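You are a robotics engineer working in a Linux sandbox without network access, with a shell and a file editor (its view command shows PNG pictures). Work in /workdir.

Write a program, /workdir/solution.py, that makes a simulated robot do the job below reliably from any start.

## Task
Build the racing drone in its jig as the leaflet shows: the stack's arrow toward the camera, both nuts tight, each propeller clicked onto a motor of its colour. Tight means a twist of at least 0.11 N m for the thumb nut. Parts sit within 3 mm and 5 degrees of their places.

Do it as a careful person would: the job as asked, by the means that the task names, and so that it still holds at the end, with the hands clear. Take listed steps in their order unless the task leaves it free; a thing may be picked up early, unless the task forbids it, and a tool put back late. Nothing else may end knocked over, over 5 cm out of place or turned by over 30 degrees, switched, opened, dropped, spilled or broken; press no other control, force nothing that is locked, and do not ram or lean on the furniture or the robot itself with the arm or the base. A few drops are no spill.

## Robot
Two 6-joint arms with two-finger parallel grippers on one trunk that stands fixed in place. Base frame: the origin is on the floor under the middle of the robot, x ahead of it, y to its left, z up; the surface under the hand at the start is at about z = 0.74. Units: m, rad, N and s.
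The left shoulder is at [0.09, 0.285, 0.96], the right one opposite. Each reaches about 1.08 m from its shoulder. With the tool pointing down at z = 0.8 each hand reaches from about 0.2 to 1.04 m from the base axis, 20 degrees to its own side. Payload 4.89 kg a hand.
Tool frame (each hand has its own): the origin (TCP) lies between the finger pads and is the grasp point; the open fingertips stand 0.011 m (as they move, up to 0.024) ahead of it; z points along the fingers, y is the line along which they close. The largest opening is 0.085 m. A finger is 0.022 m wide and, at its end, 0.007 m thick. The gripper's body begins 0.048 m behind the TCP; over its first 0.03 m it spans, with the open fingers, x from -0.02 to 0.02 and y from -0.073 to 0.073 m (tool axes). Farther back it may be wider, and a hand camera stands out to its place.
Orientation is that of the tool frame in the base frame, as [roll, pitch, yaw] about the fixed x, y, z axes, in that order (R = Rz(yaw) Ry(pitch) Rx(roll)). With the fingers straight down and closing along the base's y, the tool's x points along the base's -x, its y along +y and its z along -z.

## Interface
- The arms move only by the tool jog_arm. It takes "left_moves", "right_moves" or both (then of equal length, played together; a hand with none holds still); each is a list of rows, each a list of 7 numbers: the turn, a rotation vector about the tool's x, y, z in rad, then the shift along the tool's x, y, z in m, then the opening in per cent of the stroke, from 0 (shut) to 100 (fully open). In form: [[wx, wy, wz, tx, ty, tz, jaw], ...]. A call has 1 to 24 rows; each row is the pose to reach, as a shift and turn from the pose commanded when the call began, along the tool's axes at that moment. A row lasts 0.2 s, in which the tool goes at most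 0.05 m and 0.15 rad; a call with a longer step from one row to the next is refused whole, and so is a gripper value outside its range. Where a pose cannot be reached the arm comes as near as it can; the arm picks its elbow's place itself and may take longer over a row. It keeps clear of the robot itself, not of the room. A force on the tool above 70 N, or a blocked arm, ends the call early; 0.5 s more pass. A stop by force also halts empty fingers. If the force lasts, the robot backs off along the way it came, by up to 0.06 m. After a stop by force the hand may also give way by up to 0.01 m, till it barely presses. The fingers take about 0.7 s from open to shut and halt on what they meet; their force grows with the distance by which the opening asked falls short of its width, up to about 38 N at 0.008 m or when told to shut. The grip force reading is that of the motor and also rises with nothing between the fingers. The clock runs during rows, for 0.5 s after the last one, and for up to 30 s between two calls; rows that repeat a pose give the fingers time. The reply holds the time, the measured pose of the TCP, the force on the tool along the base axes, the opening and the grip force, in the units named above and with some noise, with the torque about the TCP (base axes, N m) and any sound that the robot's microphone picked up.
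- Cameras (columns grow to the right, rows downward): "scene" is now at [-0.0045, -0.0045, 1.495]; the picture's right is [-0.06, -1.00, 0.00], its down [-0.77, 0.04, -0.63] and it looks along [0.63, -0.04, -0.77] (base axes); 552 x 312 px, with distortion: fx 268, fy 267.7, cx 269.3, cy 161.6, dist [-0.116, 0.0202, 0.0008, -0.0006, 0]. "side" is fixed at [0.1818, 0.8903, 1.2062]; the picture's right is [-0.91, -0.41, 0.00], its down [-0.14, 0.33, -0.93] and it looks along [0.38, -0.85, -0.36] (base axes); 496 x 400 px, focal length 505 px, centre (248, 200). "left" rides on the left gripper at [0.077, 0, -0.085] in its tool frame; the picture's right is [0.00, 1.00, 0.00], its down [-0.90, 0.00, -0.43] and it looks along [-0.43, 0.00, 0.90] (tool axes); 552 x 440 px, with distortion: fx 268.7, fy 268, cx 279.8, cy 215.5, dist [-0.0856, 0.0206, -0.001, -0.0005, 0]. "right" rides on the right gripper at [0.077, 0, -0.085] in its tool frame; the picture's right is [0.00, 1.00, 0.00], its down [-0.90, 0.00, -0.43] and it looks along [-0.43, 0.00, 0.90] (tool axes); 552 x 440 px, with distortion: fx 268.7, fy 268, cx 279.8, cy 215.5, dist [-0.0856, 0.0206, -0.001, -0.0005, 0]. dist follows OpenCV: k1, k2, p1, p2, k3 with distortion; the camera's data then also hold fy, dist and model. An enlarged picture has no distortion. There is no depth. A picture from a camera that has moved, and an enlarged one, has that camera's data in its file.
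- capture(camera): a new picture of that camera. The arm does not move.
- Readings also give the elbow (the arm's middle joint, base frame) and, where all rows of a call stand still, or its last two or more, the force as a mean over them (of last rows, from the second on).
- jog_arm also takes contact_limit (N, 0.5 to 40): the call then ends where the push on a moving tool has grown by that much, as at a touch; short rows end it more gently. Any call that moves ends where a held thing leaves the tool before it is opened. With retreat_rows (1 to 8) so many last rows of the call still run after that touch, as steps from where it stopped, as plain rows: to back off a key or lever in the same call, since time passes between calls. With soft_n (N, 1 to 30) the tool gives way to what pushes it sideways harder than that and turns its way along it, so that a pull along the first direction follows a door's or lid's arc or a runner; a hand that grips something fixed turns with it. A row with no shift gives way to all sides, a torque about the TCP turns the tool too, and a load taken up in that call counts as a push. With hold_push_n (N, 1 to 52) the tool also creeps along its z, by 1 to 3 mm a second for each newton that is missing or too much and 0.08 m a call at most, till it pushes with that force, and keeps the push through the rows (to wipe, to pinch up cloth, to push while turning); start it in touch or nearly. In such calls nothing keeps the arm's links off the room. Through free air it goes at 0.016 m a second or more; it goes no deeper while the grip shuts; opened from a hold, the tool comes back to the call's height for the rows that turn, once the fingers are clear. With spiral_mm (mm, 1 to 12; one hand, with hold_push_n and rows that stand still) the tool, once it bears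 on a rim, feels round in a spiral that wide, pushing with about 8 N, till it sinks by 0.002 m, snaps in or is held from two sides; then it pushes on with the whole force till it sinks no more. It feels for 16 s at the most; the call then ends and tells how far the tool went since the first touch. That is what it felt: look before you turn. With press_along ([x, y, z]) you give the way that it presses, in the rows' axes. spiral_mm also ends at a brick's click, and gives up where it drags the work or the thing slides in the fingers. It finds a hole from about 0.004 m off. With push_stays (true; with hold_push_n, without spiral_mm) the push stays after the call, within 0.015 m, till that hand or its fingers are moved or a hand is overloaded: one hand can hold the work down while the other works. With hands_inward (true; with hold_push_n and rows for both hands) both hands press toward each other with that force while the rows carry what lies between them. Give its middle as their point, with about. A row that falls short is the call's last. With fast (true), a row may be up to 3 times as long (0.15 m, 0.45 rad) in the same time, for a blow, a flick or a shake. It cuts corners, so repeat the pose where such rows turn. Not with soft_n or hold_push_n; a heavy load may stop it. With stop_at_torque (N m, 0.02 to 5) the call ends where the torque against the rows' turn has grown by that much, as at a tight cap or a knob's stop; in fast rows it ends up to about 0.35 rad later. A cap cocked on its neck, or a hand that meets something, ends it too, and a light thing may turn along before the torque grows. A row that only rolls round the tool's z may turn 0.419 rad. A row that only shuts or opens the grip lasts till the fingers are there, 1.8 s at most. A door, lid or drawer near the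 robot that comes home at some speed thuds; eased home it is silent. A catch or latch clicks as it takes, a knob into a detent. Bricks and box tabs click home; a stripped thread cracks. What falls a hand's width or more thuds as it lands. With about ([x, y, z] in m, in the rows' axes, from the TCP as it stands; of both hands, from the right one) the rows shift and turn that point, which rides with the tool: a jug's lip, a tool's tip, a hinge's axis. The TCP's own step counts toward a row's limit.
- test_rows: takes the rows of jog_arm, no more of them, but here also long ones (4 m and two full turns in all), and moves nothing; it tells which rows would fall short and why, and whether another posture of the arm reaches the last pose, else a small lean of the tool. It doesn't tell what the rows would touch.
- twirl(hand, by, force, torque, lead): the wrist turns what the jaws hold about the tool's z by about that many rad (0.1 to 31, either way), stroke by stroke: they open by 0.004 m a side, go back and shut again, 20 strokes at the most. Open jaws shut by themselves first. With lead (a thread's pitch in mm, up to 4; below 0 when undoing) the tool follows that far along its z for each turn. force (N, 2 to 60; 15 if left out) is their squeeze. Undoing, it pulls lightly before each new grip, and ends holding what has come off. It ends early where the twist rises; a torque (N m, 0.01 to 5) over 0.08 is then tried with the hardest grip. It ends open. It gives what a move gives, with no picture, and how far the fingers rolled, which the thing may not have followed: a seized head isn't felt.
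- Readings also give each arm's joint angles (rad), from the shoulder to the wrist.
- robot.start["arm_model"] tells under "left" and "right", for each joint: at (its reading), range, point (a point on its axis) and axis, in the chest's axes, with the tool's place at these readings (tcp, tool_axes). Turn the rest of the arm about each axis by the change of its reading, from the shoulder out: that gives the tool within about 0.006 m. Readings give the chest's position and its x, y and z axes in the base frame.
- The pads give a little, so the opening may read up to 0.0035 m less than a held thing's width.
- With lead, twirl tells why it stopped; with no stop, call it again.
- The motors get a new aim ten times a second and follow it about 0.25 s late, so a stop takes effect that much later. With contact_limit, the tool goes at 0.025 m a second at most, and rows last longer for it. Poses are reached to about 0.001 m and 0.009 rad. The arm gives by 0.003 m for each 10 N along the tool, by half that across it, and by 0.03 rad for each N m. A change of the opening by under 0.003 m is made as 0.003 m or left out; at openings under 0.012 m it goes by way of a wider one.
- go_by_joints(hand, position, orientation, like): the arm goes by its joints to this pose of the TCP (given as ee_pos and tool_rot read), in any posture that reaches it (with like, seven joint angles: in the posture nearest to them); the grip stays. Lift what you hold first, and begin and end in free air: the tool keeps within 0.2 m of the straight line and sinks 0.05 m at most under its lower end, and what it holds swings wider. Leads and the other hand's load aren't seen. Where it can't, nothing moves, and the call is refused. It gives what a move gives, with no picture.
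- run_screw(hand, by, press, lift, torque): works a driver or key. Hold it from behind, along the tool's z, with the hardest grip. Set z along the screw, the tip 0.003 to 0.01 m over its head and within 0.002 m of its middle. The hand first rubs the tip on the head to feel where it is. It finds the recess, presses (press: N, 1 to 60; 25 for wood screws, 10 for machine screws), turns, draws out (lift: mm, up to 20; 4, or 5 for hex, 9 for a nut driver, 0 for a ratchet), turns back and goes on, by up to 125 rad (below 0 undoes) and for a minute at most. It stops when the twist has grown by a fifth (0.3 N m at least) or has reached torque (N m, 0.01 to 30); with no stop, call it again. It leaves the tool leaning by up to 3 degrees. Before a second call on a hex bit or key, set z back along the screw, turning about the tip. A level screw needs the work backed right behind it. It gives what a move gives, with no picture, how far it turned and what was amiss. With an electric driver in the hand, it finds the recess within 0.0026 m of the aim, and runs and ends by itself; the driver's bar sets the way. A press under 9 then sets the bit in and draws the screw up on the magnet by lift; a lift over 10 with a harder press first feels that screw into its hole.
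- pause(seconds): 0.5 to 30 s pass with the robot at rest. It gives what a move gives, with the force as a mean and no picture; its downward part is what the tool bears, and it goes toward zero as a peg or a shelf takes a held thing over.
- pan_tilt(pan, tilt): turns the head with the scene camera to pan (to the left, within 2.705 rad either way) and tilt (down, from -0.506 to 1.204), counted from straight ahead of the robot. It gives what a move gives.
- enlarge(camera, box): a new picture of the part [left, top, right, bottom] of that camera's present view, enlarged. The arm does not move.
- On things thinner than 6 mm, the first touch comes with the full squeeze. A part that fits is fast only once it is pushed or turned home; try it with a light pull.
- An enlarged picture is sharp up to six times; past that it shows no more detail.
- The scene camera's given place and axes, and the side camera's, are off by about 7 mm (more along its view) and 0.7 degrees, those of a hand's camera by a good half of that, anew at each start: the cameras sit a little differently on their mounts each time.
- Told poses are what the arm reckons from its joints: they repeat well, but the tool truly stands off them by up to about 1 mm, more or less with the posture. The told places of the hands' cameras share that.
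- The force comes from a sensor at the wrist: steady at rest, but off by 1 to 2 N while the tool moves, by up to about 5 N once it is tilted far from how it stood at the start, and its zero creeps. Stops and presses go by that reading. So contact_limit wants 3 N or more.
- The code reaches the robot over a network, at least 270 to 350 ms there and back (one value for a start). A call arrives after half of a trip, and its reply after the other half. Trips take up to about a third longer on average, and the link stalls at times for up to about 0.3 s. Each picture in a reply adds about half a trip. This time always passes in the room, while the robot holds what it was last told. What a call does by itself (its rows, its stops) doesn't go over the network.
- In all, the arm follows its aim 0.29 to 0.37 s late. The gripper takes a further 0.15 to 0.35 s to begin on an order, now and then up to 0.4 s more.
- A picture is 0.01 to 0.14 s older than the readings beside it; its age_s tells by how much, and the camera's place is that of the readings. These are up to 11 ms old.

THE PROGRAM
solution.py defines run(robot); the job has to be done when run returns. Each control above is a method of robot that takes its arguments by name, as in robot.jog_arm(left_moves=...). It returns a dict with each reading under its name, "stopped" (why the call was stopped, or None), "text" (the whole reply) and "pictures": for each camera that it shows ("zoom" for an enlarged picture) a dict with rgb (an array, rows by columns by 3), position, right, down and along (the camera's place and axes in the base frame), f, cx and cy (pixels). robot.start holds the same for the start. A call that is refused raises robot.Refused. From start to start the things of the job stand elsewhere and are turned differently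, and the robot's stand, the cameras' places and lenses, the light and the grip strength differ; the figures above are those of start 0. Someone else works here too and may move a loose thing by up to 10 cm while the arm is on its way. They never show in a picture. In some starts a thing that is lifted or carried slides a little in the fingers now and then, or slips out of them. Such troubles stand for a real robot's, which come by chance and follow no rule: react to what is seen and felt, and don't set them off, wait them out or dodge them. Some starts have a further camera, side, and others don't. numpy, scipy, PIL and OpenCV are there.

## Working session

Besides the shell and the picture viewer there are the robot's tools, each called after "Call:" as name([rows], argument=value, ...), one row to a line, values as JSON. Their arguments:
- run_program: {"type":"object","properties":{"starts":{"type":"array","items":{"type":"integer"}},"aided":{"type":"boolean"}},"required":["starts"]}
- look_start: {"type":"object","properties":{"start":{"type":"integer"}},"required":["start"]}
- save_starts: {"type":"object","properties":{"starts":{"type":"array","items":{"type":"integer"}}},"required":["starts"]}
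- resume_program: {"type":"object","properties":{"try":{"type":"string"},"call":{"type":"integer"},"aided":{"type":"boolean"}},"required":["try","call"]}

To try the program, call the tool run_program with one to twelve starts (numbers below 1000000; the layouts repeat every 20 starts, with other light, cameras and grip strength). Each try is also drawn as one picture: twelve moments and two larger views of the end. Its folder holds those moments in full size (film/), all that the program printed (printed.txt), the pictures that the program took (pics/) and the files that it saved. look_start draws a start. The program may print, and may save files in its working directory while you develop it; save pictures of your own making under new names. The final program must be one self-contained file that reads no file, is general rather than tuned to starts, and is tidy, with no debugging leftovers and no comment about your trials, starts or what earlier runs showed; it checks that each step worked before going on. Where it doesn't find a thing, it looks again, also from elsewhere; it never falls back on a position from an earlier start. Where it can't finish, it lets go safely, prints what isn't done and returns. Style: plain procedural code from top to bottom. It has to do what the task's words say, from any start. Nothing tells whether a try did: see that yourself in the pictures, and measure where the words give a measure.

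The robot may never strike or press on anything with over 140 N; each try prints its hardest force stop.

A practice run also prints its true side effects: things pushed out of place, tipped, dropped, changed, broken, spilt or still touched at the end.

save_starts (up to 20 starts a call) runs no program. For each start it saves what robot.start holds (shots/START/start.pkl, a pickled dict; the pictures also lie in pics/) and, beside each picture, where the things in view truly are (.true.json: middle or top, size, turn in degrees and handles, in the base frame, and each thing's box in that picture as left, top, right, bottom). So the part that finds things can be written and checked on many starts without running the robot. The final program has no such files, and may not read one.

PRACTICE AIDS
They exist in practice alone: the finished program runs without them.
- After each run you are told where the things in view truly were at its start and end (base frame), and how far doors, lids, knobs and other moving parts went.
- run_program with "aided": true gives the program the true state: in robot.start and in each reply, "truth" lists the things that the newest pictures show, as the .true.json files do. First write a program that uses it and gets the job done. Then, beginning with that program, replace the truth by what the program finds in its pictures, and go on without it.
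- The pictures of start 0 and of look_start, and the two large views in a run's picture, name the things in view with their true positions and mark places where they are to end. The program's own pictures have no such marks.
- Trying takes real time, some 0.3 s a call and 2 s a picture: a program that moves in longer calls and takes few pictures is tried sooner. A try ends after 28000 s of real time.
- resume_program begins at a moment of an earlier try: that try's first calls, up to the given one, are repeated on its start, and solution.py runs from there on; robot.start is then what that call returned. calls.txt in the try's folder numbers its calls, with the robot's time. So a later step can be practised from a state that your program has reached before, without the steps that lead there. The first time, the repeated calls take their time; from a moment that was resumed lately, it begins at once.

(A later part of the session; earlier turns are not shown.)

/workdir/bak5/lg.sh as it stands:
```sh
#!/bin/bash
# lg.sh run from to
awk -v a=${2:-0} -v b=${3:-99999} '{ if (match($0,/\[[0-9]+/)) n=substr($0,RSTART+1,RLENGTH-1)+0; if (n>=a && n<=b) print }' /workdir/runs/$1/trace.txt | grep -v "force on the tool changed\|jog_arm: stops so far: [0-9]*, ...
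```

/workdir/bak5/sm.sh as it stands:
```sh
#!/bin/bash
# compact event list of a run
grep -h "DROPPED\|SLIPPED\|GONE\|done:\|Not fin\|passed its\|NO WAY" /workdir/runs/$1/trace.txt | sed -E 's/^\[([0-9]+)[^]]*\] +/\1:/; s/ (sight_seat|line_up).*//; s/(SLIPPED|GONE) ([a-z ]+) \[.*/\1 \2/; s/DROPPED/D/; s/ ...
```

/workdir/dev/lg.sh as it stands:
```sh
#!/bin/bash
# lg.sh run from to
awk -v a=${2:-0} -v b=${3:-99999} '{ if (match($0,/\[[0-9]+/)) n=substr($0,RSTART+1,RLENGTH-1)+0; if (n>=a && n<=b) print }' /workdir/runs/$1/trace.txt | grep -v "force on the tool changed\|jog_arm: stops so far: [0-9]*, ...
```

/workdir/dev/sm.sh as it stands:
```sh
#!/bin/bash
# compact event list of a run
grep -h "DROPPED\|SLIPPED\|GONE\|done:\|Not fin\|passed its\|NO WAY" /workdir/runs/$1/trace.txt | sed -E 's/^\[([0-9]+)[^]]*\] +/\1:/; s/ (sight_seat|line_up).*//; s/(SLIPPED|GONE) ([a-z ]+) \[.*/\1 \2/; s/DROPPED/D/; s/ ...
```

```bash
cd /workdir/dev; cat pick.py
```

```text
from seek import *
# ---------------------------------------------------------------- picking a part up

DETOUR = 6
HANDOVER_HEIGHT = 1.18


def nearby(world, part, T):
    """The obstacles that the hand may meet while it handles the part at this pose."""
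    things = obstacles(world, part)
    return things[:2] + [thing for thing in things[2:] if np.linalg.norm(thing[1][:2, 3] - T[:2, 3]) < 0.25]


def floor_at(z):
    return [np.array([[0.0, 0.0, 1.0, 0.0]])], shift(z=z)


def reach_cost(world, hand, part, tool):
    """How awkward this tool pose is for the hand, the more so where a like grip on the part has failed."""
    if abs(wrist_angle(hand, tool)) > WRIST_RANGE:
        return np.inf
    across = max(0, 0.05 - hand["side"] * (tool[1, 3] - world["jig"][1, 3]))
    failures = sum(np.linalg.norm(T[:2, 3] - tool[:2, 3]) < 0.012 and abs(T[:3, 1] @ tool[:3, 1]) > 0.92 for T in part["misses"])
    return 0.1 * abs(wrist_angle(hand, tool)) + 15 * across + 60 * crowding(hand, tool) + 2 * failures ** 2


def seat_cost(world, hand, part, tool, width):
    """How awkward it is to let go of the part at this tool pose."""
    if abs(wrist_angle(hand, tool)) > WRIST_RANGE:
        return np.inf
    room = clearance(apply(tool, hand_points(width + 5 * MM)), nearby(world, part, tool))
    return 0.3 * abs(wrist_angle(hand, tool)) + 8 * ramp(room, 2 * MM, -2 * MM) + 60 * crowding(hand, tool)


def sunk_in(tool, width, floors):
    """By how much the fingers have to be drawn back to clear these floors."""
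    return np.clip(0.5 * MM - clearance(apply(tool, hand_points(width)), floors), 0, 5 * MM) / abs(tool[2, 2])


def finger_room(tool, width, things):
    """What it costs to put the fingers round something this wide and shut them, and the best gap to leave at each side."""
    room, gap = max((min(clearance(apply(tool, hand_points(width + 2 * gap)), things), gap), gap)
                    for gap in (5 * MM, 3.5 * MM, 2 * MM))
    room = min(room, clearance(apply(tool, hand_points(width)), things) + MM)
    return 6 * ramp(room, 3 * MM, 0) + 6 * ramp(room, MM, -MM) + 10 * ramp(room, 0, -8 * MM), gap


def by_cost(plans):
    return sorted((plan for plan in plans if plan["cost"] < np.inf), key=lambda plan: plan["cost"])


def plan_grasps(world, part, seat, ways=None):
    """Ways to take the part from its upper side, best first.

    Those that don't suit the seat get a lie: they are detours by way of a free place on the table.
    """
    things, plans = nearby(world, part, part["T"]) + [floor_at(table_level(world) - 3 * MM)], []
    for x, yaw, lean, tip, width, liking in ways or part["grips"]:
        width, lean = width * MM, np.radians(lean)
        grasp = (flat(x * MM, 0, (tip + 10 * abs(np.sin(lean))) * MM, np.radians(yaw)) @ turn(y=lean)
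                 @ DOWN @ shift(z=-fingertip(width)))
        tool = part["T"] @ grasp
        sunk = sunk_in(tool, width, things + [floor_at(table_level(world))]) if tip < 0 else 0
        cramp, gap = finger_room(tool @ shift(z=-sunk - 2.5 * MM * (sunk > 0)), width, things)
        cramp += 3 * (sunk > 1.5 * MM) + 10 * (sunk > max(1.5, 1.3 - tip) * MM)
        for name, hand in world["hands"].items():
            seating = liking + min(seat_cost(world, hand, part, T @ grasp, width)
                                   for T in alike(part, seat)[::part["copies"] // 4 or 1])
            plans.append({"cost": cramp + reach_cost(world, hand, part, tool) + 0.1 * liking, "seating": seating,
                          "hand": name, "grasp": grasp, "width": width, "gap": gap, "tip": tip, "leeway": max(1, 3 - tip)})
    best = {name: min(plan["seating"] for plan in plans if plan["hand"] == name) for name in world["hands"]}
    for plan in plans:
        plan["cost"] += min(plan["seating"], best[plan["hand"]] + DETOUR) - min(best.values())
        if plan["seating"] > best[plan["hand"]] + DETOUR:
            plan["lie"] = np.eye(4)
    return by_cost(plans)


def workable(tool, sideways):
    """Whether the hand, with its camera, can work at the table while it leans like this, at most so far toward a finger."""
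    return tool[2, 2] < -0.55 and abs(tool[2, 1]) < sideways and -0.65 < tool[2, 0] < 0.83


def plan_pinches(world, part):
    """Ways to take the part with a leaning hand so that it can be set down elsewhere, as near to upright as may be."""
    things, floor, plans = nearby(world, part, part["T"]), floor_at(lowest_of(part, part["T"])), []
    for place, angles, width, depth in part["pinches"]:
        width = width * MM
        for side in turned(shift(*np.multiply(place, MM)) @ turn(*np.radians(angles)), (0, np.pi)):
            for lean in np.radians(np.arange(0, 360, 7.5)):
                grasp = side @ turn(y=lean) @ shift(z=depth * MM - fingertip(width))
                lies = [lie for lie in lies_of(part) if workable(lie @ grasp, 0.66)]
                if lies and workable(part["T"] @ grasp, 0.3):
                    sunk = sunk_in(part["T"] @ grasp, width, [floor])
                    grasp, lie = grasp @ shift(z=-sunk), min(lies, key=tilt_of)
                    tool = part["T"] @ grasp
                    cramp, gap = finger_room(tool, width, things)
                    cost = DETOUR + 0.8 * cramp + 0.4 * sunk / MM + 5 * tilt_of(lie) + 2 + tool[2, 2] + (lie @ grasp)[2, 2]
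                    for name, hand in world["hands"].items():
                        plans.append({"cost": cost + reach_cost(world, hand, part, tool), "hand": name, "grasp": grasp,
                                      "width": width, "gap": gap, "tip": 2, "leeway": depth, "lie": lie})
    return plans


def ways_to_take(world, part, seat):
    """All plans in the order of their liking."""
    plans = plan_grasps(world, part, seat) if tilt_of(part["T"]) < (0.5 if part["lies"] else 1.1) else []
    yield from (plan for plan in plans if plan["cost"] < DETOUR)
    yield from by_cost([plan for plan in plans if plan["cost"] >= DETOUR] + plan_pinches(world, part))


def choose_grasp(world, part, seat):
    """The best way to take the part that an arm can reach, or None."""
    for _, plan in zip(range(80), ways_to_take(world, part, seat)):
        if reaches(use(world, plan["hand"]), part["T"] @ plan["grasp"]):
            return plan
    return None


def take(world, hand, part, plan):
    """Lower the open fingers round the part and shut them; returns whether they hold it."""
    tool, opening = part["T"] @ plan["grasp"], plan["width"] + 2 * plan["gap"]
    top = max(outline(part, part["T"])[:, 2].max() + 4 * MM, table_level(world) + LOOSE_HEIGHT)
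    over = tool @ shift(z=(top - apply(tool, hand_points(opening))[:, 2].min()) / tool[2, 2])
    set_opening(hand, opening)
    print("take", part["kind"], plan["hand"], "cost", round(plan["cost"], 1), "gap", plan["gap"], untwist(plan["grasp"] @ DOWN).round(3), tool[:3, 3])  # dev
    if travel(world, hand, over):
        return False
    touched = go(hand, shift(*0.7 * (over[:3, 3] - hand["pose"][:3, 3])) @ tool, step=4 * MM, contact_limit=4)
    print("touched", round((inv(hand["pose"]) @ tool)[2, 3] * 1000, 1), hand["force"]) if touched else 0  # dev
    if touched and (inv(hand["pose"]) @ tool)[2, 3] > plan["leeway"] * MM:
        return False
    if touched and plan["tip"] < 0:
        set_opening(hand, 0)
        jog(hand, [hand["aim"]] * 2, hold_push_n=2)
    else:
        if touched:
            go(hand, hand["aim"] @ shift(z=fingertip(opening) - fingertip(plan["width"]) - 0.5 * MM))
        grip(hand, 0)
    if all(abs(hand["opening"] + 1.5 * MM - width) > 4 * MM for width in [plan["width"]] + [way[4] * MM for way in part["grips"]]):
        print("missed", hand["opening"])  # dev
        return False
    hand["held"], hand["in hand"] = part, inv(shift(z=hand["pose"][2, 3] - tool[2, 3]) @ tool) @ part["T"]
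    return True


def lift(hand, height):
    """Draw the held part straight up; returns whether it came freely."""
    return not go(hand, shift(z=height) @ hand["aim"], step=5 * MM, contact_limit=12) and hand["held"] is not None


def let_go(world, hand):
    """Open a little if the fingers are shut, and rise clear."""
    if hand["held"]:
        give_up_hold(hand, hand["pose"])
    if hand["jaw"] == 0:
        grip(hand, hand["opening"] + 6.5 * MM)
    rise(world, hand)


def measure_in_hand(world, hand, fresh=False):
    """Look how the held part sits in the fingers; returns whether it shows there.

    A part that has just been taken may sit a little off along the pads. Later it may have slid and pivoted.
    """
    part = hand["held"]
    view = look(world, hand, outline(part, hand["pose"] @ hand["in hand"]))
    now, pads = view["tool"] @ hand["in hand"], view["tool"] @ shift(z=fingertip(hand["opening"]) - 3 * MM)
    slid = [pads @ twist((0, pitch, 0, 0, 0, sink)) @ inv(pads) @ now
            for pitch in np.arange(-0.2, 0.21, 0.025) for sink in np.arange(-1, 5.1, 0.75) * MM]
    along, down = (3 * MM, 0.05 * MM) if fresh else (0.05 * MM, 2 * MM)
    fits = [measure(part["model"], [now], [view], 5 * MM * fresh, (0.005, 0.005, 0.01, along, 2 * MM, down)),
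            measure(part["model"], [now] + slid, [view], 0, (0.01, 0.02, 0.01, 0.05 * MM, 2 * MM, 2 * MM)),
            measure(part["model"], [now] + slid[::4], [view], 5 * MM, (0.02, 0.05, 0.03, 3 * MM, 2 * MM, MM))]
    T, share = fits[np.argmax([fit[1] - doubt for fit, doubt in zip(fits, (0, 0.08, 0.12))])]
    print("in hand", [round(float(fit[1]), 2) for fit in fits], round(share, 2), (untwist(inv(now) @ T) * 1000).round(1), "open", hand["opening"])  # dev
    if share > 0.35:
        hand["in hand"] = inv(view["tool"]) @ T
    return share > 0.35


def put_aside(world, hand, lie=np.eye(4)):
    """Set the held part down on a free piece of the table, lying this way. If that is not upright, it is turned."""
    part, tool = hand["held"], lie @ inv(hand["in hand"])
    tool = turn(z=yaw_of(hand["aim"] @ DOWN) - yaw_of(tool @ DOWN)) @ tool
    body = moving_points(hand)
    low = apply(tool, body)[:, 2].min()
    foot = body[apply(tool, body)[:, 2] < low + LOOSE_HEIGHT][::3]
    taken = np.vstack([outline(other, other["T"]) for other in lying_parts(world)] + world["stands"]
                      + [apply(world["jig"], JIG["edges"][:, :3])])
    farthest, turning, options = (0.16, -0.002, []) if tilt_of(lie) < 0.5 else (0.02, 0.01, [])
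    for x in np.arange(-0.16, 0.11, 0.02):
        for y in np.arange(0.16, 0.43, 0.02):
            for yaw in np.radians((0, 45, -45, 90, -90)):
                T = flat(*apply(world["jig"], (x, hand["side"] * y, -JIG_THICKNESS - low)), yaw) @ tool
                spread = apply(inv(world["jig"]) @ T, foot)[:, 0]
                within_reach = not crowding(hand, T) and not crowding(hand, shift(*T[:3, 3] - (0.02, 0, 0)))
                if within_reach and abs(wrist_angle(hand, T)) < WRIST_RANGE - 0.3 and -0.2 < spread.min() and spread.max() < farthest:
                    room = min(cdist(apply(T, foot)[:, :2], taken[::2, :2]).min(), leaflet_room(world, apply(T, body)), 0.035)
                    options.append((room - 0.03 * np.linalg.norm(T[:2, 3] - hand["aim"][:2, 3]) + turning * abs(yaw), T))
    goals = [T for _, T in sorted(options, key=lambda option: -option[0])]
    goal = next((T for T in goals[:60:3] if reaches(hand, T)), goals[0])
    print("aside", part["kind"], untwist(goal @ DOWN).round(3))  # dev
    if not travel(world, hand, shift(z=0.02) @ goal) and hand["held"]:
        go(hand, shift(z=-4 * MM) @ goal, step=1.5 * MM, contact_limit=3)
    let_go(world, hand)


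def watch(world, part, plan):
    """Look at the part just before taking it; returns whether it lies about as it was thought to."""
    hand, expected, yaw = use(world, plan["hand"]), middle_of(part), yaw_of(part["T"] @ plan["grasp"] @ DOWN)
    set_opening(hand, plan["width"] + 2 * plan["gap"])
    if part["sort"] != "mid plate" and tilt_of(part["T"]) < 0.5 and go_and_watch(world, hand, expected, yaw):
        if track(world, part, look(world, hand)):
            return True
    part["sure"] = locate(world, part, look_twice(world, hand, expected, yaw), expected)
    return part["sure"] and np.linalg.norm(middle_of(part) - expected) < 0.02


def pick(world, part, seat):
    """Find the part, take it and lift it. Returns the hand that holds it."""
    for _ in range(12):
        if not part["sure"]:
            seek(world, part)
        plan = choose_grasp(world, part, seat)
        if plan and not part["fresh"]:
            if not watch(world, part, plan):
                continue
            plan = choose_grasp(world, part, seat)
        part["fresh"] = False
        if part["upside down"] and turn_over(world, part):
            continue
        if not plan:
            part["sure"] = False
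            continue
        hand, tool = use(world, plan["hand"]), part["T"] @ plan["grasp"]
        if "lie" in plan:
            if take(world, hand, part, plan) and lift(hand, 0.018):
                put_aside(world, hand, plan["lie"])
                continue
        else:
            if part["sort"] == "nut":
                spin = turn(z=yaw_of(plan["grasp"] @ DOWN))
                part["T"], plan["grasp"] = part["T"] @ spin, inv(spin) @ plan["grasp"]
            if take(world, hand, part, plan) and measure_in_hand(world, hand, fresh=True) and lift(hand, 0.018):
                return hand
        let_go(world, hand)
        part["sure"] = False
        part["misses"].append(tool)
    raise OutOfReach(f"the {part['kind']} could not be picked up")


def level_pose(x, y, bearing):
    """A tool pose high over the bench, with the fingers pointing level along this bearing and the camera below them."""
    return flat(x, y, HANDOVER_HEIGHT, bearing) @ turn(y=-np.pi / 2) @ DOWN


def hand_over(world, giver):
    """Pass the held part to the other hand, which takes it from beneath.

    Both hands go back to their sides. Returns the other hand.
    """
    part, side = giver["held"], giver["side"]
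    taker = world["hands"]["right" if side > 0 else "left"]
    opposite, back = shift(z=2 * fingertip(giver["opening"])) @ turn(y=np.pi), shift(z=-0.06)
    park(world, giver)
    homes, ahead = (giver["aim"], taker["aim"]), level_pose(0.55, -side * 0.25, 0)
    if giver["held"] and not go(giver, level_pose(0.48, side * 0.05, side * 0.87) @ opposite, step=0.025):
        beside, past = np.multiply(part["passing"][2:], MM)
        meeting = giver["pose"] @ shift(core_of(part, giver["in hand"])[0] + beside, 0, -past) @ opposite
        set_opening(taker, giver["opening"] + 7 * MM)
        if not go(taker, ahead, meeting @ back) and not go(taker, meeting @ shift(z=-8 * MM - past), step=0.01):
            touched = go(taker, meeting @ shift(z=1.5 * MM), step=MM, contact_limit=3)
            print("met", touched, (untwist(inv(meeting) @ taker["pose"]) * 1000).round(1), taker["force"], giver["force"])  # dev
            go(taker, taker["aim"] @ shift(z=-1.5 * MM))
            grip(taker, 0)
            print("shut", (untwist(inv(meeting) @ taker["pose"]) * 1000).round(1), taker["opening"], taker["force"])  # dev
            if abs(taker["opening"] - giver["opening"]) < 3 * MM:
                give_up_hold(giver, giver["pose"])
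                grip(giver, giver["opening"] + 7 * MM)
                height = outline(part, np.eye(4))[:, 2].max()
                taker["held"], taker["in hand"] = part, inv(meeting) @ part["T"] @ shift(z=height) @ turn(y=np.pi)
            else:
                grip(taker, giver["opening"] + 7 * MM)
        go(taker, taker["aim"] @ back, step=0.01)
        go(taker, ahead, homes[1], step=0.025)
    go(giver, homes[0], step=0.025)
    return taker


def turn_over(world, part):
    """Lift an upside-down part and lay it on the table the right way up; returns whether there was a way to try."""
    plans = plan_grasps(world, part, part["T"], grips((0,), (0, 180), *part["passing"][:2]))
    if not plans or plans[0]["cost"] > 3 * DETOUR or tilt_of(part["T"]) > 0.3:
        return False
    hand = use(world, plans[0]["hand"])
    if take(world, hand, part, plans[0]) and lift(hand, 0.022):
        for holder in (hand_over(world, hand), hand):
            if holder["held"]:
                put_aside(world, holder)
    else:
        part["misses"].append(part["T"] @ plans[0]["grasp"])
        let_go(world, hand)
    part["sure"] = part["upside down"] = False
    return True
```

```bash
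cd /workdir/dev; cat job.py; cat /tmp/bash_jobs.1000/600d1015253c/stdout | tail -26
```

```text
from pick import *
# ---------------------------------------------------------------- setting it on its seat

NUT_TORQUE = 0.16
NUT_PITCH = 0.8
NUT_WIDTH = 17.6 * MM


def measure_anchors(world, anchors, views, blockers):
    """Measure the parts that a seat belongs to, each from where the one before it turned out to be."""
    moved = np.eye(4)
    for anchor in anchors:
        first = anchor is anchors[0]
        swings = (0, -0.015, 0.015, -0.03, 0.03) if anchor["sort"] == "arm" else (0,)
        slack = (2e-3, 2e-3, 0.01, 2 * MM, 2 * MM, 0.05 * MM) if first else (1e-3, 1e-3, 3e-3, 0.5 * MM, 0.5 * MM, 0.05 * MM)
        T, share = measure(anchor["model"], turned(moved @ anchor["T"], swings), views, (3 if first else 0.8) * MM,
                           slack, obstacles(world, anchor)[2:] + blockers)
        print("anchor", anchor["kind"], round(share, 2), (untwist(inv(anchor["T"]) @ T) * 1000).round(1))  # dev
        if share < 0.3 and first:
            return False
        T = T if share >= 0.3 else moved @ anchor["T"]
        T = flat(*T[:2, 3], anchor["T"][2, 3], yaw_of(T))
        moved, anchor["T"] = T @ inv(anchor["T"]), T
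    return True


def sight_seat(world, hand, anchors, offset):
    """Bring the held part beside its seat and measure both. Returns the seat, or None if that fails."""
    part = hand["held"]
    offset = min(alike(part, offset),
                 key=lambda T: seat_cost(world, hand, part, anchors[-1]["T"] @ T @ inv(hand["in hand"]), hand["opening"]))
    for x, y in np.multiply(part["sight"], [(1, 1), (1, -1), (1.3, 1.3), (1.3, -1.3)]) * MM:
        seat = anchors[-1]["T"] @ offset
        tool = seat @ inv(hand["in hand"])
        goal = shift(*holes_of(part, seat).mean(0) - tool[:3, 3]) @ tool @ shift(-x, -y)
        goal = at_height(goal, cruising_height(world, hand))
        if abs(wrist_angle(hand, goal)) > WRIST_RANGE + 0.05 or leaflet_room(world, apply(goal, moving_points(hand))) < 0.01:
            continue
        travel(world, hand, goal)
        if not hand["held"] or not measure_in_hand(world, hand):
            return None
        pins = np.vstack([holes_of(part, seat @ shift(z=z * MM)) for z in (0, part["entry"])])
        view = look(world, hand, pins, 30 * MM)
        if measure_anchors(world, anchors, [view], [(part["model"]["solids"], view["tool"] @ hand["in hand"])]):
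            return anchors[-1]["T"] @ offset
    return None


def line_up(world, hand, seat):
    """Hold the part just above its pins, with its holes over them; returns whether that worked."""
    part = hand["held"]
    wanted = seat @ shift(z=(part["entry"] + 3) * MM)
    if travel(world, hand, shift(z=5 * MM) @ wanted @ inv(hand["in hand"])):
        return False
    go(hand, wanted @ inv(hand["in hand"]), step=2 * MM, contact_limit=4)
    if not hand["held"] or not measure_in_hand(world, hand):
        return False
    for allowed in np.arange(0.35, 1.2, 0.15) * MM:
        now = hand["pose"] @ hand["in hand"]
        askew = wrap(yaw_of(now) - yaw_of(wanted))
        if part["sort"] == "nut":
            wanted, askew = wanted @ turn(z=askew), 0
        miss = np.linalg.norm((holes_of(part, now) - holes_of(part, wanted))[:, :2], axis=1).max()
        print("miss", ((holes_of(part, now) - holes_of(part, wanted)) * 1000).round(2).tolist(), "tilt", round(tilt_of(now), 3))  # dev
        if miss < allowed and max(tilt_of(now), abs(askew)) < 0.015:
            break
        change = untwist(inv(hand["pose"]) @ wanted @ inv(hand["in hand"]))
        go(hand, hand["aim"] @ twist(change * (0.7 if miss < MM and tilt_of(now) < 0.02 else 1)), step=4 * MM)
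    return hand["held"] is not None


def wiggle(hand, radius, unloaded):
    """Circle the held part a little under a light push, then give way to what pushes it sideways."""
    centre = hand["aim"]
    circle = [shift(radius * np.cos(a), radius * np.sin(a)) @ centre for a in np.arange(9) * np.pi / 4]
    jog(hand, circle + [centre], hold_push_n=3, press_along=[*map(float, -centre[2, :3])])
    push = hand["force"] - unloaded
    print("wiggled", hand["pose"][:3, 3], push.round(1))  # dev
    go(hand, shift(*push[:2] * 0.15 * MM, 1.6 * MM) @ hand["aim"])


def lower(hand, seat):
    """Feel the held part down its pins; returns whether it got down. A nut that meets no thread is upside down."""
    part, unloaded = hand["held"], hand["force"]
    height = holes_of(part, hand["pose"] @ hand["in hand"])[:, 2].mean() - seat[2, 3]
    floor, lowest = hand["pose"][2, 3] - height, hand["aim"][2, 3] - height - 0.8 * MM
    for radius in (0, 0.8 * MM, 1.4 * MM, 2 * MM):
        if radius:
            wiggle(hand, radius, unloaded)
        go(hand, at_height(hand["aim"], lowest), step=1.2 * MM, contact_limit=4)
        print("lowered to", round((hand["pose"][2, 3] - floor) * 1000, 1), (hand["force"] - unloaded).round(1), "open", hand["opening"])  # dev
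        if not hand["held"] or hand["pose"][2, 3] - floor < (part["rest"] + 0.8) * MM:
            break
    part["upside down"] = hand["held"] is part and part["sort"] == "nut" and hand["pose"][2, 3] - floor < 4 * MM
    return hand["held"] is part and hand["pose"][2, 3] - floor < (part["rest"] + 2.5) * MM


def set_down(world, hand, anchors, offset):
    """Put the held part on its seat and keep hold of it. If that fails, the hand ends empty."""
    part = hand["held"]
    for _ in range(3):
        seat = sight_seat(world, hand, anchors, offset)
        if seat is None or not line_up(world, hand, seat):
            break
        clear = hand["aim"][2, 3] + 3 * MM
        if lower(hand, seat):
            return True
        if not hand["held"] or not lift(hand, clear - hand["aim"][2, 3]):
            let_go(world, hand)
            return False
    if hand["held"]:
        put_aside(world, hand)
    else:
        let_go(world, hand)
    return False


def tighten(hand, level):
    """Run the nut between the fingers down its stud to this level. One that spins on and on is upside down."""
    nut = hand["held"]
    jog(hand, [hand["aim"]] * 2, hold_push_n=8, spiral_mm=3)
    if not hand["held"]:
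        return
    give_up_hold(hand, hand["pose"])
    for _ in range(5):
        reply = hand["robot"].twirl(hand=hand["name"], by=31, force=15, torque=NUT_TORQUE, lead=NUT_PITCH)
        take_readings(hand, reply)
        hand["aim"] = hand["pose"]
        set_opening(hand, hand["opening"])
        print("twirl", hand["pose"][:3, 3], hand["opening"], hand["force"])  # dev
        if reply["stopped"]:
            nut["fastened"] = "torque asked" in reply["stopped"]
            return
        go(hand, at_height(hand["aim"], level + 5 * MM + fingertip(NUT_WIDTH)), step=2 * MM, contact_limit=4)
    nut["upside down"] = True


def press(world, hand, part, forces):
    """Press on the part with the shut fingertips, with one force after the other until something clicks.

    Returns whether they met it where it was thought to be.
    """
    crown = apply(part["T"], np.multiply(part["crown"], MM))
    top = tool_pose(*crown + (0, 0, fingertip(0)), yaw_of(hand["aim"] @ DOWN))
    grip(hand, 0)
    met = not travel(world, hand, shift(z=5 * MM) @ top) and go(hand, shift(z=-7 * MM) @ top, step=1.5 * MM, contact_limit=4)
    for force in forces if met else ():
        jog(hand, [hand["aim"]] * 7, hold_push_n=force)
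        print("pressed", force, round((hand["pose"][2, 3] - top[2, 3]) * 1000, 1), hand["force"], hand["clicked"])  # dev
        if hand["clicked"]:
            break
    rise(world, hand)
    return bool(met)


def gap_on_pins(part, seat):
    """How high the part stands over its seat; infinite if it is not on its pins."""
    for T in alike(part, seat):
        off = holes_of(part, part["T"]) - holes_of(part, T)
        if np.linalg.norm(off[:, :2], axis=1).max() < (6 if part["sort"] == "nut" else 2.5) * MM:
            return off[:, 2].max() if off[:, 2].max() < part["entry"] * MM else np.inf
    return np.inf


def inspect(world, hand, part, anchors, offset):
    """Look from two sides how the part sits on its seat."""
    views = look_twice(world, hand, middle_of(part), yaw_of(hand["aim"] @ DOWN), outline(part, part["T"]))
    measure_anchors(world, anchors, views, [])
    seat = min(alike(part, anchors[-1]["T"] @ offset), key=lambda T: abs(wrap(yaw_of(T) - yaw_of(part["T"]))))
    starts = [seat @ flat(0, 0, z * MM, yaw) for z in (0, 3, 6) for yaw in (0, -0.025, 0.025)]
    T, share = measure(part["model"], starts, views, 2 * MM, (0.03, 0.03, 0.03, 3 * MM, 3 * MM, 3 * MM), obstacles(world, part)[2:])
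    print("seated?", part["kind"], round(share, 2), ((holes_of(part, T) - holes_of(part, seat)) * 1000).round(1).tolist(), untwist(inv(seat) @ T)[:3].round(3))  # dev
    part["sure"] = share > 0.35 and gap_on_pins({**part, "T": T}, seat) < np.inf
    if part["sure"]:
        part["T"] = T
        part["upside down"] = lacks_marks(part, views)


def make_fast(world, hand, part, anchors, offset):
    """Fasten or let go of the part that is on its pins, and see how it sits. A propeller only clicks the right way up."""
    if part["sort"] == "nut" and hand["held"] and not part["upside down"]:
        tighten(hand, (anchors[-1]["T"] @ offset)[2, 3])
    let_go(world, hand)
    if part["sort"] == "propeller":
        met = press(world, hand, part, (20, 30, 40, 50))
        part["fastened"], part["upside down"] = hand["clicked"], met and not hand["clicked"]
    if part["sort"] == "propeller" or part["upside down"]:
        part.update(T=flat(*(anchors[-1]["T"] @ offset)[:3, 3], yaw_of(part["T"])), sure=part["fastened"] or part["upside down"])
        return
    inspect(world, hand, part, anchors, offset)
    stands_high = part["sure"] and gap_on_pins(part, anchors[-1]["T"] @ offset) > 1.6 * MM
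    if stands_high and part["sort"] != "nut" and not part["upside down"]:
        press(world, hand, part, (6,))
        inspect(world, hand, part, anchors, offset)


def clear_seat(world, part, seat):
    """Put aside the loose parts that lie where this one is to go."""
    way = np.vstack([outline(part, shift(z=z * MM) @ seat) for z in (0, 10, 20)])
    for other in lying_parts(world):
        margin = (12 if other["sort"] == "mid plate" else 2) * MM
        if other is not part and not other["placed"] and clearance(way, [(other["model"]["solids"], other["T"])]) < margin:
            put_aside(world, pick(world, other, other["T"]))


def fit(world, kind, anchors, offset):
    """One step of the leaflet: a part of this kind goes to this offset from the last of the anchors."""
    seat = anchors[-1]["T"] @ offset
    loose = [part for part in world["parts"] if part["kind"] == kind and not part["placed"]]
    costs = [min([plan["cost"] for plan in plan_grasps(world, part, seat)] + [40]) if part["sure"] else 50 for part in loose]
    part = loose[np.argmin(costs)]
    clear_seat(world, part, seat)
    for _ in range(12):
        if not part["sure"]:
            seek(world, part)
        if part["upside down"] and turn_over(world, part):
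            continue
        seat = anchors[-1]["T"] @ offset
        gap = gap_on_pins(part, seat)
        if gap < 2.5 * MM and not part["upside down"] and (part["fastened"] or part["sort"] not in ("nut", "propeller")):
            part.update(T=flat(*part["T"][:2, 3], seat[2, 3], yaw_of(part["T"])), placed=True)
            print("done:", kind)
            return part
        if gap < np.inf and part["sort"] == "nut":
            plan = plan_grasps(world, part, seat)[0]
            hand = use(world, plan["hand"])
            take(world, hand, part, plan)
        else:
            hand = pick(world, part, seat)
            hand["clicked"] = False
            if not set_down(world, hand, anchors, offset):
                continue
        make_fast(world, hand, part, anchors, offset)
    raise Unfinished(f"the {kind} does not stay on its seat")


def build(world):
    """The leaflet's steps in their order."""
    bottom = world["parts"][0]
    arms = [fit(world, colour + " arm", [bottom], flat(0, 0, 2.9 * MM, np.radians(yaw)))
            for colour, yaw in (("blue", -135), ("red", -45), ("blue", 45), ("red", 135))]
    mid = fit(world, "mid plate", [bottom], shift(z=8.9 * MM))
    fit(world, "stack", [mid], shift(z=2.8 * MM))
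    fit(world, "camera", [mid], shift(-59.6 * MM, 0, 2.8 * MM))
    top = fit(world, "top plate", [mid, bottom], shift(z=37.8 * MM))
    for x in (-40, 40):
        fit(world, "nut", [top, bottom], shift(x * MM, 0, 40.2 * MM))
    motors = sorted(arms, key=lambda arm: -arm["T"][1, 0] - 0.3 * arm["T"][0, 0])
    for turn_number, arm in enumerate(motors):
        try:
            fit(world, arm["kind"].replace("arm", "propeller"), [arm], shift(128 * MM, 0, 25.1 * MM))
        except OutOfReach:
            if turn_number >= len(arms):
                raise
            motors.append(arm)


def run(robot):
    world = {"hands": {name: new_hand(robot, name) for name in ("left", "right")}, "parts": [], "stands": [], "bumps": 0}
    try:
        find_bench(world, robot)
        survey(world)
        build(world)
    except (Unfinished, robot.Refused) as reason:
        undone = [part["kind"] for part in world["parts"] if not part["placed"]] or ["all parts"]
        print(f"Not finished: {reason}. Still to fit: {', '.join(undone)}.")
    if "leaflet" in world:
        for hand in world["hands"].values():
            if hand["held"]:
                put_aside(world, hand)
            park(world, hand)
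1000 0 [192.78.]-0.0151.8 |1020 0 [191.84.]-0.0182.1 |1040 0 [193.84.]-0.0181.7 |1060 0 [201.88.]-0.0231.7 |
1001 1 [177.42.]-0.0011.9 |1021 1 [177.42.]-0.012.0 |1041 1 [177.42.]-0.0071.8 |1061 1 [176.43.]0.0011.9 |
1002 2 [190.65.]0.0261.9 |1022 2 [193.65.]0.0131.6 |1042 2 [191.65.]0.0331.7 |1062 2 [191.66.]0.0261.9 |
1003 3 [194.76.]0.0151.8 |1023 3 [192.75.]0.0171.9 |1043 3 [193.75.]0.0242.1 |1063 3 [193.76.]0.0111.9 |
1004 4 [164.100.]-0.0561.7 |1024 4 [166.99.]-0.0491.9 |1044 4 [165.101.]-0.0492.0 |1064 4 [164.99.]-0.0421.9 |
1005 5 [144.45.]-0.0231.8 |1025 5 [145.48.]-0.0231.9 |1045 5 [144.44.]-0.0181.9 |1065 5 [142.46.]-0.0192.2 |
1006 6 [198.32.]0.0131.8 |1026 6 [199.31.]0.0062.1 |1046 6 [199.31.]0.0121.9 |1066 6 [198.38.]-0.0081.9 |
1007 7 [193.49.]-0.0032.1 |1027 7 [194.50.]-0.0012.0 |1047 7 [197.56.]-0.0111.9 |1067 7 [191.52.]-0.0011.8 |
1008 8 [202.53.]-0.0011.7 |1028 8 [199.55.]-0.0011.9 |1048 8 [199.55.]0.0142.0 |1068 8 [200.51.]0.0072.0 |
1009 9 [200.-3.]0.0111.9 |1029 9 [201.-1.]0.0031.7 |1049 9 [200.-4.]0.011.8 |1069 9 [201.-3.]0.01.9 |
1010 10 [175.51.]-0.0141.8 |1030 10 [169.55.]-0.0031.9 |1050 10 [170.53.]0.01.9 |1070 10 [170.53.]-0.0011.9 |
70 10 [170.52.]0.0022.0 |30 10 [174.50.]-0.0112.2 |50 10 [169.55.]-0.0181.8 |1011 11 [196.56.]-0.0041.9 |
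1031 11 [193.49.]-0.0072.0 |1051 11 [193.49.]0.0042.0 |1071 11 [193.48.]0.0061.8 |1012 12 [202.27.]-0.0082.2 |
1032 12 [204.33.]-0.0031.9 |1052 12 [202.25.]-0.0021.9 |1072 12 [203.24.]0.0021.8 |1013 13 [174.53.]0.0022.2 |
1033 13 [192.50.]0.0061.9 |1053 13 [193.46.]0.0251.8 |1073 13 [192.50.]-0.0041.6 |1014 14 [194.44.]-0.0211.8 |
1034 14 [193.51.]0.01.7 |1054 14 [192.51.]-0.011.8 |1074 14 [194.46.]-0.0092.0 |1015 15 [196.35.]-0.0042.1 |
1035 15 [193.33.]-0.0091.8 |1055 15 [195.33.]-0.0181.9 |1075 15 [197.34.]-0.0131.8 |1016 16 [177.68.]0.0242.2 |
1036 16 [176.69.]0.022.1 |1056 16 [177.69.]0.0252.2 |1076 16 [175.71.]0.0172.0 |1017 17 [196.35.]0.0341.9 |
1037 17 [196.40.]0.0181.9 |1057 17 [196.39.]0.0212.1 |1077 17 [196.37.]0.0291.8 |1018 18 [174.46.]0.0022.1 |
1038 18 [172.46.]-0.0011.9 |1058 18 [172.48.]-0.0161.9 |1078 18 [175.45.]0.01.9 |1019 19 [179.104.]-0.0431.6 |
1039 19 [180.106.]-0.0452.0 |1059 19 [179.106.]-0.0362.0 |1079 19 [183.102.]-0.0411.7 |
```

```bash
cd /workdir/dev; cat x_drop.py; for s in 61 62 63 64 65 66 67 68 72 73 75; do echo -n "$s: "; ./sm.sh 019_start$s; done; ./lg.sh 019_start61 28 400 170 | head -70
```

```text
# ---- practice only: open the fingers on the way, to exercise the recovery
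import sys as _sys
_rng = [None]
_jog = jog
_CHANCE = {"arm": 0.3, "mid plate": 0.45, "stack": 0.45, "camera": 0.45, "top plate": 0.7, "nut": 0.45, "propeller": 0.4}
def jog(hand, poses, **o):
    f = _sys._getframe(1)
    if hand["held"] and f.f_code.co_name == "travel" and f.f_back.f_code.co_name in ("sight_seat", "line_up"):
        part = hand["held"]
        if _rng[0] is None: _rng[0] = np.random.default_rng(int(abs(hand["robot"].start["left_ee_pos"][0]) * 1e4 + hand["robot"].start["pictures"]["scene"]["f"] * 100))
        rng = _rng[0]
        if "drop" not in part:
            part["drop"] = rng.choice(["sight_seat", "line_up"], p=[0.75, 0.25]) if rng.random() < _CHANCE[part["sort"]] else None
        if part["drop"] == f.f_back.f_code.co_name:
            part["drop"] = None
            k = int(rng.integers(len(poses) // 4, len(poses)))
            if k > 2 and _jog(hand, poses[:k - 2]): return "stopped"
            if not hand["held"]: return "stopped"
            last = poses[max(0, k - 2):k + 2]
            rows = rows_for(hand, last)
            set_opening(hand, hand["opening"] + 0.012)
            for r in list(rows.values())[0][1:] or list(rows.values())[0]: r[6] = hand["jaw"]
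            give_up_hold(hand, last[-1])
            take_readings(hand, hand["robot"].jog_arm(**rows)); hand["aim"] = hand["pose"]
            print("DROPPED", part["kind"], f.f_back.f_code.co_name, hand["pose"][:3, 3] - f.f_locals["world"]["jig"][:3, 3])
            return "the held thing left the tool"
    return _jog(hand, poses, **o)
def tighten(hand, level):
    nut = hand["held"]
    jog(hand, [hand["aim"]] * 2, hold_push_n=8, spiral_mm=3)
    if not hand["held"]: return
    give_up_hold(hand, hand["pose"])
    take_readings(hand, hand["robot"].twirl(hand=hand["name"], by=6, force=15, torque=NUT_TORQUE, lead=NUT_PITCH))
    hand["aim"] = hand["pose"]; set_opening(hand, hand["opening"])
    nut["fastened"] = True
_gap = gap_on_pins
def gap_on_pins(part, seat):
    return _gap(part, seat) - 7 * MM * (part["sort"] == "nut" and part["fastened"])
61: 52:+blue arm 97:+red arm 108:D blue arm 134:+blue arm 148:D red arm 257:END 
62: 47:D blue arm 140:END 
63: 47:+blue arm 70:+red arm 101:+blue arm 113:D red arm 160:+red arm 188:+mid 199:D stack 227:+stack 240:D camera 270:+camera 281:D top 309:+top 320:D nut 352:+nut 376:+nut 387:D blue prop 418:+blue prop 442:+red prop 467:+red prop 493:+blue prop 
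64: 46:+blue arm 69:+red arm 95:+blue arm 106:D red arm 133:+red arm 147:D mid 177:+mid 202:+stack 226:D camera 233:+camera 259:+top 270:D nut 347:+nut 375:+nut 387:D blue prop 529:D red prop 609:+red prop 634:+red prop 645:D blue prop 675:+blue prop 702:NO WAY -0.04216813565059243 [ 0.6402 -0.0619  0.8051] 720:NO WAY -0.042144702130331224 [ 0.6407 -0.0618  0.8053] 728:NO WAY -0.041561658208018215 [ 0.641  -0.0619  0.8054] 794:END 
65: 50:+blue arm 74:+red arm 97:+blue arm 108:D red arm 140:+red arm 154:D mid 206:+mid 230:+stack 253:+camera 282:+top 293:D nut 412:+nut 436:+nut 448:D blue prop 553:+blue prop 565:D red prop 646:+red prop 659:D red prop 687:+red prop 712:+blue prop 
66: 35:D blue arm 62:+blue arm 85:+red arm 110:+blue arm 136:+red arm 150:D mid 178:+mid 190:D stack 276:SLIPPED stack 305:+stack 328:+camera 353:+top 366:D nut 397:+nut 421:+nut 433:D blue prop 518:+blue prop 529:D red prop 655:+red prop 681:+red prop 706:+blue prop 
67: 35:D blue arm 112:+blue arm 123:D red arm 152:+red arm 178:+blue arm 207:+red arm 221:D mid 253:+mid 278:+stack 305:+camera 318:D top 339:SLIPPED top 590:+top 601:D nut 629:+nut 
68: 47:+blue arm 97:+red arm 111:D blue arm 118:+blue arm 140:+red arm 154:D mid 185:+mid 201:D stack 230:+stack 241:D camera 270:+camera 282:D top 315:+top 339:+nut 365:+nut 390:+blue prop 414:+red prop 439:+red prop 464:+blue prop 
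72: 49:+blue arm 63:D red arm 93:+red arm 105:D blue arm 168:+blue arm 180:D red arm 207:+red arm 224:D mid 256:+mid 280:+stack 307:+camera 331:+top 360:+nut 387:+nut 415:+blue prop 428:D red prop 574:+red prop 600:+blue prop 721:END 
73: 69:+blue arm 92:+red arm 116:+blue arm 144:+red arm 162:D mid 191:+mid 215:+stack 228:D camera 255:+camera 266:D top 293:+top 319:+nut 367:SLIPPED nut 415:+nut 438:+blue prop 462:+red prop 469:HIT 70 N  499:+red prop 525:+blue prop 
75: 51:D blue arm 81:+blue arm 105:+red arm 128:+blue arm 139:D red arm 168:+red arm 199:+mid 211:D stack 254:+stack 279:+camera 295:D top 326:+top 338:D nut 416:HIT 70 N  416:GONE nut 471:END 
[28 85s] take blue arm left cost 0.2 gap 0.005 [ 0. -0. 0. 0.085 0. 0.025] [0.621 0.4527 0.7653]
[32 92s] in hand [0.83, 0.78, 0.83] 0.83 [-3.4 2.2 -0.9 -0.7 -0.9 -0. ] open 0.0119
[35 101s] in hand [0.75, 0.75, 0.76] 0.75 [-1.6 -2.2 -2.7 -0. 0.3 -0.3] open 0.0119
[36 101s] anchor bottom plate 0.97 [ 1.1 -0.1 -0.5 0.1 -0. -0. ]
[39 106s] in hand [0.72, 0.71, 0.74] 0.72 [-0.7 -0.9 0.9 0. -0.1 -0. ] open 0.0119
[39 106s] miss [[0.65, -0.65, -0.12], [0.67, -0.67, -0.1]] tilt 0.004
[40 109s] miss [[-0.65, 0.15, -0.52], [-0.63, 0.13, -0.5]] tilt 0.004
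[41 110s] miss [[0.41, -0.72, 0.08], [0.42, -0.73, 0.09]] tilt 0.008
[42 111s] miss [[0.46, 0.58, 0.37], [0.49, 0.56, 0.25]] tilt 0.006
[43 115s] lowered to 0.8 [-0.1 0.3 1. ] open 0.0119
[44 118s] wiggled [ 0.4168 -0.0464 0.7805] [0.3 0.7 3.5]
[46 121s] lowered to 0.6 [-0.9 -0.5 0.9] open 0.0119
[52 127s] anchor bottom plate 0.85 [-0.4 -0.8 0.4 0.8 -0.6 -0. ]
[52 127s] seated? blue arm 0.75 [[-0.2, -0.3, -0.3], [-0.2, -0.4, -0.3]] [-0.002 -0.002 0.001]
[52 127s] done: blue arm
[58 142s] locate mid plate [0.9, 0.9, 0.9, 0.9] [ 0.0041 0.0025 1.6334 0.552 -0.1672 0.752 ]
[59 142s] take mid plate right cost 0.3 gap 0.005 [ 0. -0. 0. -0. 0. 0.016] [ 0.552 -0.1672 0.7678]
[63 154s] in hand [0.81, 0.82, 0.81] 0.81 [ 3. -0.4 1.5 -0.6 0.2 -0. ] open 0.0581
[65 158s] aside mid plate [-0.003 -0.002 1.633 0.436 -0.365 0.756]
[73 177s] track red arm 0.06 0.02 [-0. -0.0001 -1.7524 0.3831 0.3579 0.74 ]
[77 181s] locate red arm [0.86, 0.86, 0.86, 0.86] [-0.0032 -0.0045 -1.4332 0.4127 0.3708 0.7388]
[78 181s] take red arm left cost 0.1 gap 0.005 [ 0. -0. 0. 0.085 0. 0.025] [0.424 0.2872 0.7653]
[82 199s] in hand [0.82, 0.74, 0.79] 0.82 [-3.1 0.6 -2.1 -1. -0.8 0. ] open 0.0119
[84 206s] RESYNC [ 3.5 -4.4 3.7 -0.1 -1.9 -2.5] [ 0.7 -0.1 -0.1]
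[85 206s] in hand [0.77, 0.8, 0.78] 0.77 [ 1.2 -1.8 0.1 -0. 0.1 -0.1] open 0.0119
[86 206s] anchor bottom plate 0.92 [ 0.2 0.8 -1. -0.1 0.3 -0. ]
[89 211s] in hand [0.85, 0.84, 0.84] 0.85 [ 2.6 0.7 0.2 -0. 0.1 0. ] open 0.0119
[89 211s] miss [[0.45, 0.32, -0.57], [0.51, 0.38, -0.56]] tilt 0.007
[90 214s] miss [[-0.19, 0.27, 0.38], [-0.25, 0.21, 0.3]] tilt 0.005
[91 218s] lowered to 0.7 [0.4 0.4 1. ] open 0.0119
[97 224s] anchor bottom plate 0.67 [-0.6 0.5 -1.7 0.2 0.2 0. ]
[97 224s] seated? red arm 0.77 [[0.4, -0.4, -0.4], [0.4, -0.4, -0.4]] [ 0.003 0.001 -0.003]
[97 224s] done: red arm
[100 232s] track blue arm 0.82 0.7 [-0.0001 0.0001 1.939 0.572 0.1563 0.74 ]
[101 232s] take blue arm left cost 0.5 gap 0.005 [ 0. -0. 0. 0.085 0. 0.025] [0.5414 0.2356 0.7653]
[105 239s] in hand [0.69, 0.71, 0.75] 0.69 [-3.1 0.6 -5.2 0.3 -0.6 -0. ] open 0.0119
[108 246s] DROPPED blue arm sight_seat [0.0779 0.0371 0.0856]
[115 255s] locate blue arm [0.57, 0.57, 0.82, 0.82] [-0.0896 0.4728 0.7338 0.4948 -0.0073 0.8152]
[116 255s] take blue arm left cost 0.6 gap 0.005 [ 0. -0. 0. 0.085 0. 0.025] [0.5592 0.0518 0.7999]
[120 293s] in hand [0.72, 0.62, 0.79] 0.72 [-2.4 -4.3 -1.3 0.9 -0.6 -0. ] open 0.0119
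[123 298s] in hand [0.73, 0.74, 0.77] 0.73 [ 0.2 -0.4 1.8 -0. -0.1 -0. ] open 0.0119
[124 298s] anchor bottom plate 0.95 [-0.3 -0.1 0.1 -0.6 0. -0. ]
[127 304s] in hand [0.74, 0.77, 0.78] 0.74 [-2.2 -0.4 -2.7 -0. 0.2 -0.1] open 0.0119
[127 304s] miss [[0.12, -0.09, 0.27], [0.13, -0.1, 0.25]] tilt 0.003
[128 309s] lowered to 0.2 [-0.1 0.3 1.1] open 0.0119
[134 316s] anchor bottom plate 0.89 [ 0.2 0.7 1.9 -0.5 -0. 0. ]
[134 316s] seated? blue arm 0.72 [[0.0, 0.1, 0.9], [0.1, -0.0, 0.6]] [ 0.001 0.012 -0.007]
[134 316s] done: blue arm
[137 320s] track red arm 0.85 0.76 [-0.0006 0.0003 -3.0889 0.6962 0.3487 0.74 ]
[138 320s] take red arm left cost 1.3 gap 0.005 [ 0. -0. 3.142 0.085 -0. 0.025] [0.6113 0.3442 0.7653]
[142 328s] in hand [0.77, 0.7, 0.78] 0.77 [ 0.3 -1.1 -5.7 0.6 1.3 -0. ] open 0.0119
[145 336s] in hand [0.8, 0.8, 0.81] 0.8 [ 0.1 -2.6 1.1 0. -0.1 -0.4] open 0.0119
[146 336s] anchor bottom plate 0.9 [ 0. 0.3 -0.2 0.3 -0.3 0. ]
[148 341s] DROPPED red arm line_up [-0.0466 0.0401 0.0855]
[155 350s] locate red arm [0.23, 0.24, 0.25, 0.25] [-1.4192 1.3383 -1.134 0.2908 -0.1251 0.7707]
[159 385s] locate red arm [0.6, 0.6, 0.62, 0.62] [ 0.0048 0.0018 -0.8103 0.4791 0.0157 0.7458]
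[163 421s] locate red arm [0.2, 0.2, 0.2, 0.22] [ 1.2202 -1.4206 -1.1504 0.3937 -0.1248 0.7503]
[167 458s] locate red arm [0.53, 0.56, 0.57, 0.68] [-0.0057 0.0324 -1.3354 0.5368 0.0475 0.7437]
[173 496s] locate red arm [0.51, 0.51, 0.51, 0.52] [ 1.5639 2.2981 0.8986 0.51 -0.0595 0.7582]
[177 532s] locate red arm [0.53, 0.53, 0.53, 0.53] [ 1.5423 2.2873 0.8778 0.5099 -0.0598 0.7621]
[183 571s] locate red arm [0.2, 0.2, 0.21, 0.34] [-0.1252 0.3032 -2.3422 0.4745 0.0159 0.7505]
[187 606s] locate red arm [0.2, 0.21, 0.22, 0.22] [ 0.1972 -0.3443 -1.5441 0.3367 -0.1384 0.7454]
[193 646s] locate red arm [0.66, 0.66, 0.66, 0.66] [ 1.5568 2.2913 0.8984 0.5096 -0.0597 0.759 ]
[197 682s] locate red arm [0.65, 0.65, 0.65, 0.65] [ 1.5627 2.2995 0.8909 0.5097 -0.0595 0.7586]
[203 721s] locate red arm [0.45, 0.47, 0.53, 0.55] [ 0.0471 -0.0367 -0.825 0.4817 0.0171 0.7401]
[209 760s] locate red arm [0.3, 0.31, 0.31, 0.31] [-1.1904 1.064 -1.0434 0.3148 -0.1286 0.7458]
[213 796s] locate red arm [0.27, 0.29, 0.3, 0.31] [ 0.0299 -0.1922 0.7713 0.4825 0.0193 0.7439]
[222 849s] locate red arm [0.32, 0.33, 0.36, 0.37] [-0.2261 -0.2134 -2.6415 0.6099 0.1198 0.74 ]
[226 891s] RESYNC [ 1.6 -3. -3.6 1.9 1.2 -1.4] [-0.4 0.7 -0.1]
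[231 897s] locate red arm [0.53, 0.56, 0.57, 0.65] [ 0.0185 -0.1826 -0.5588 0.4649 -0.0092 0.7186]
```

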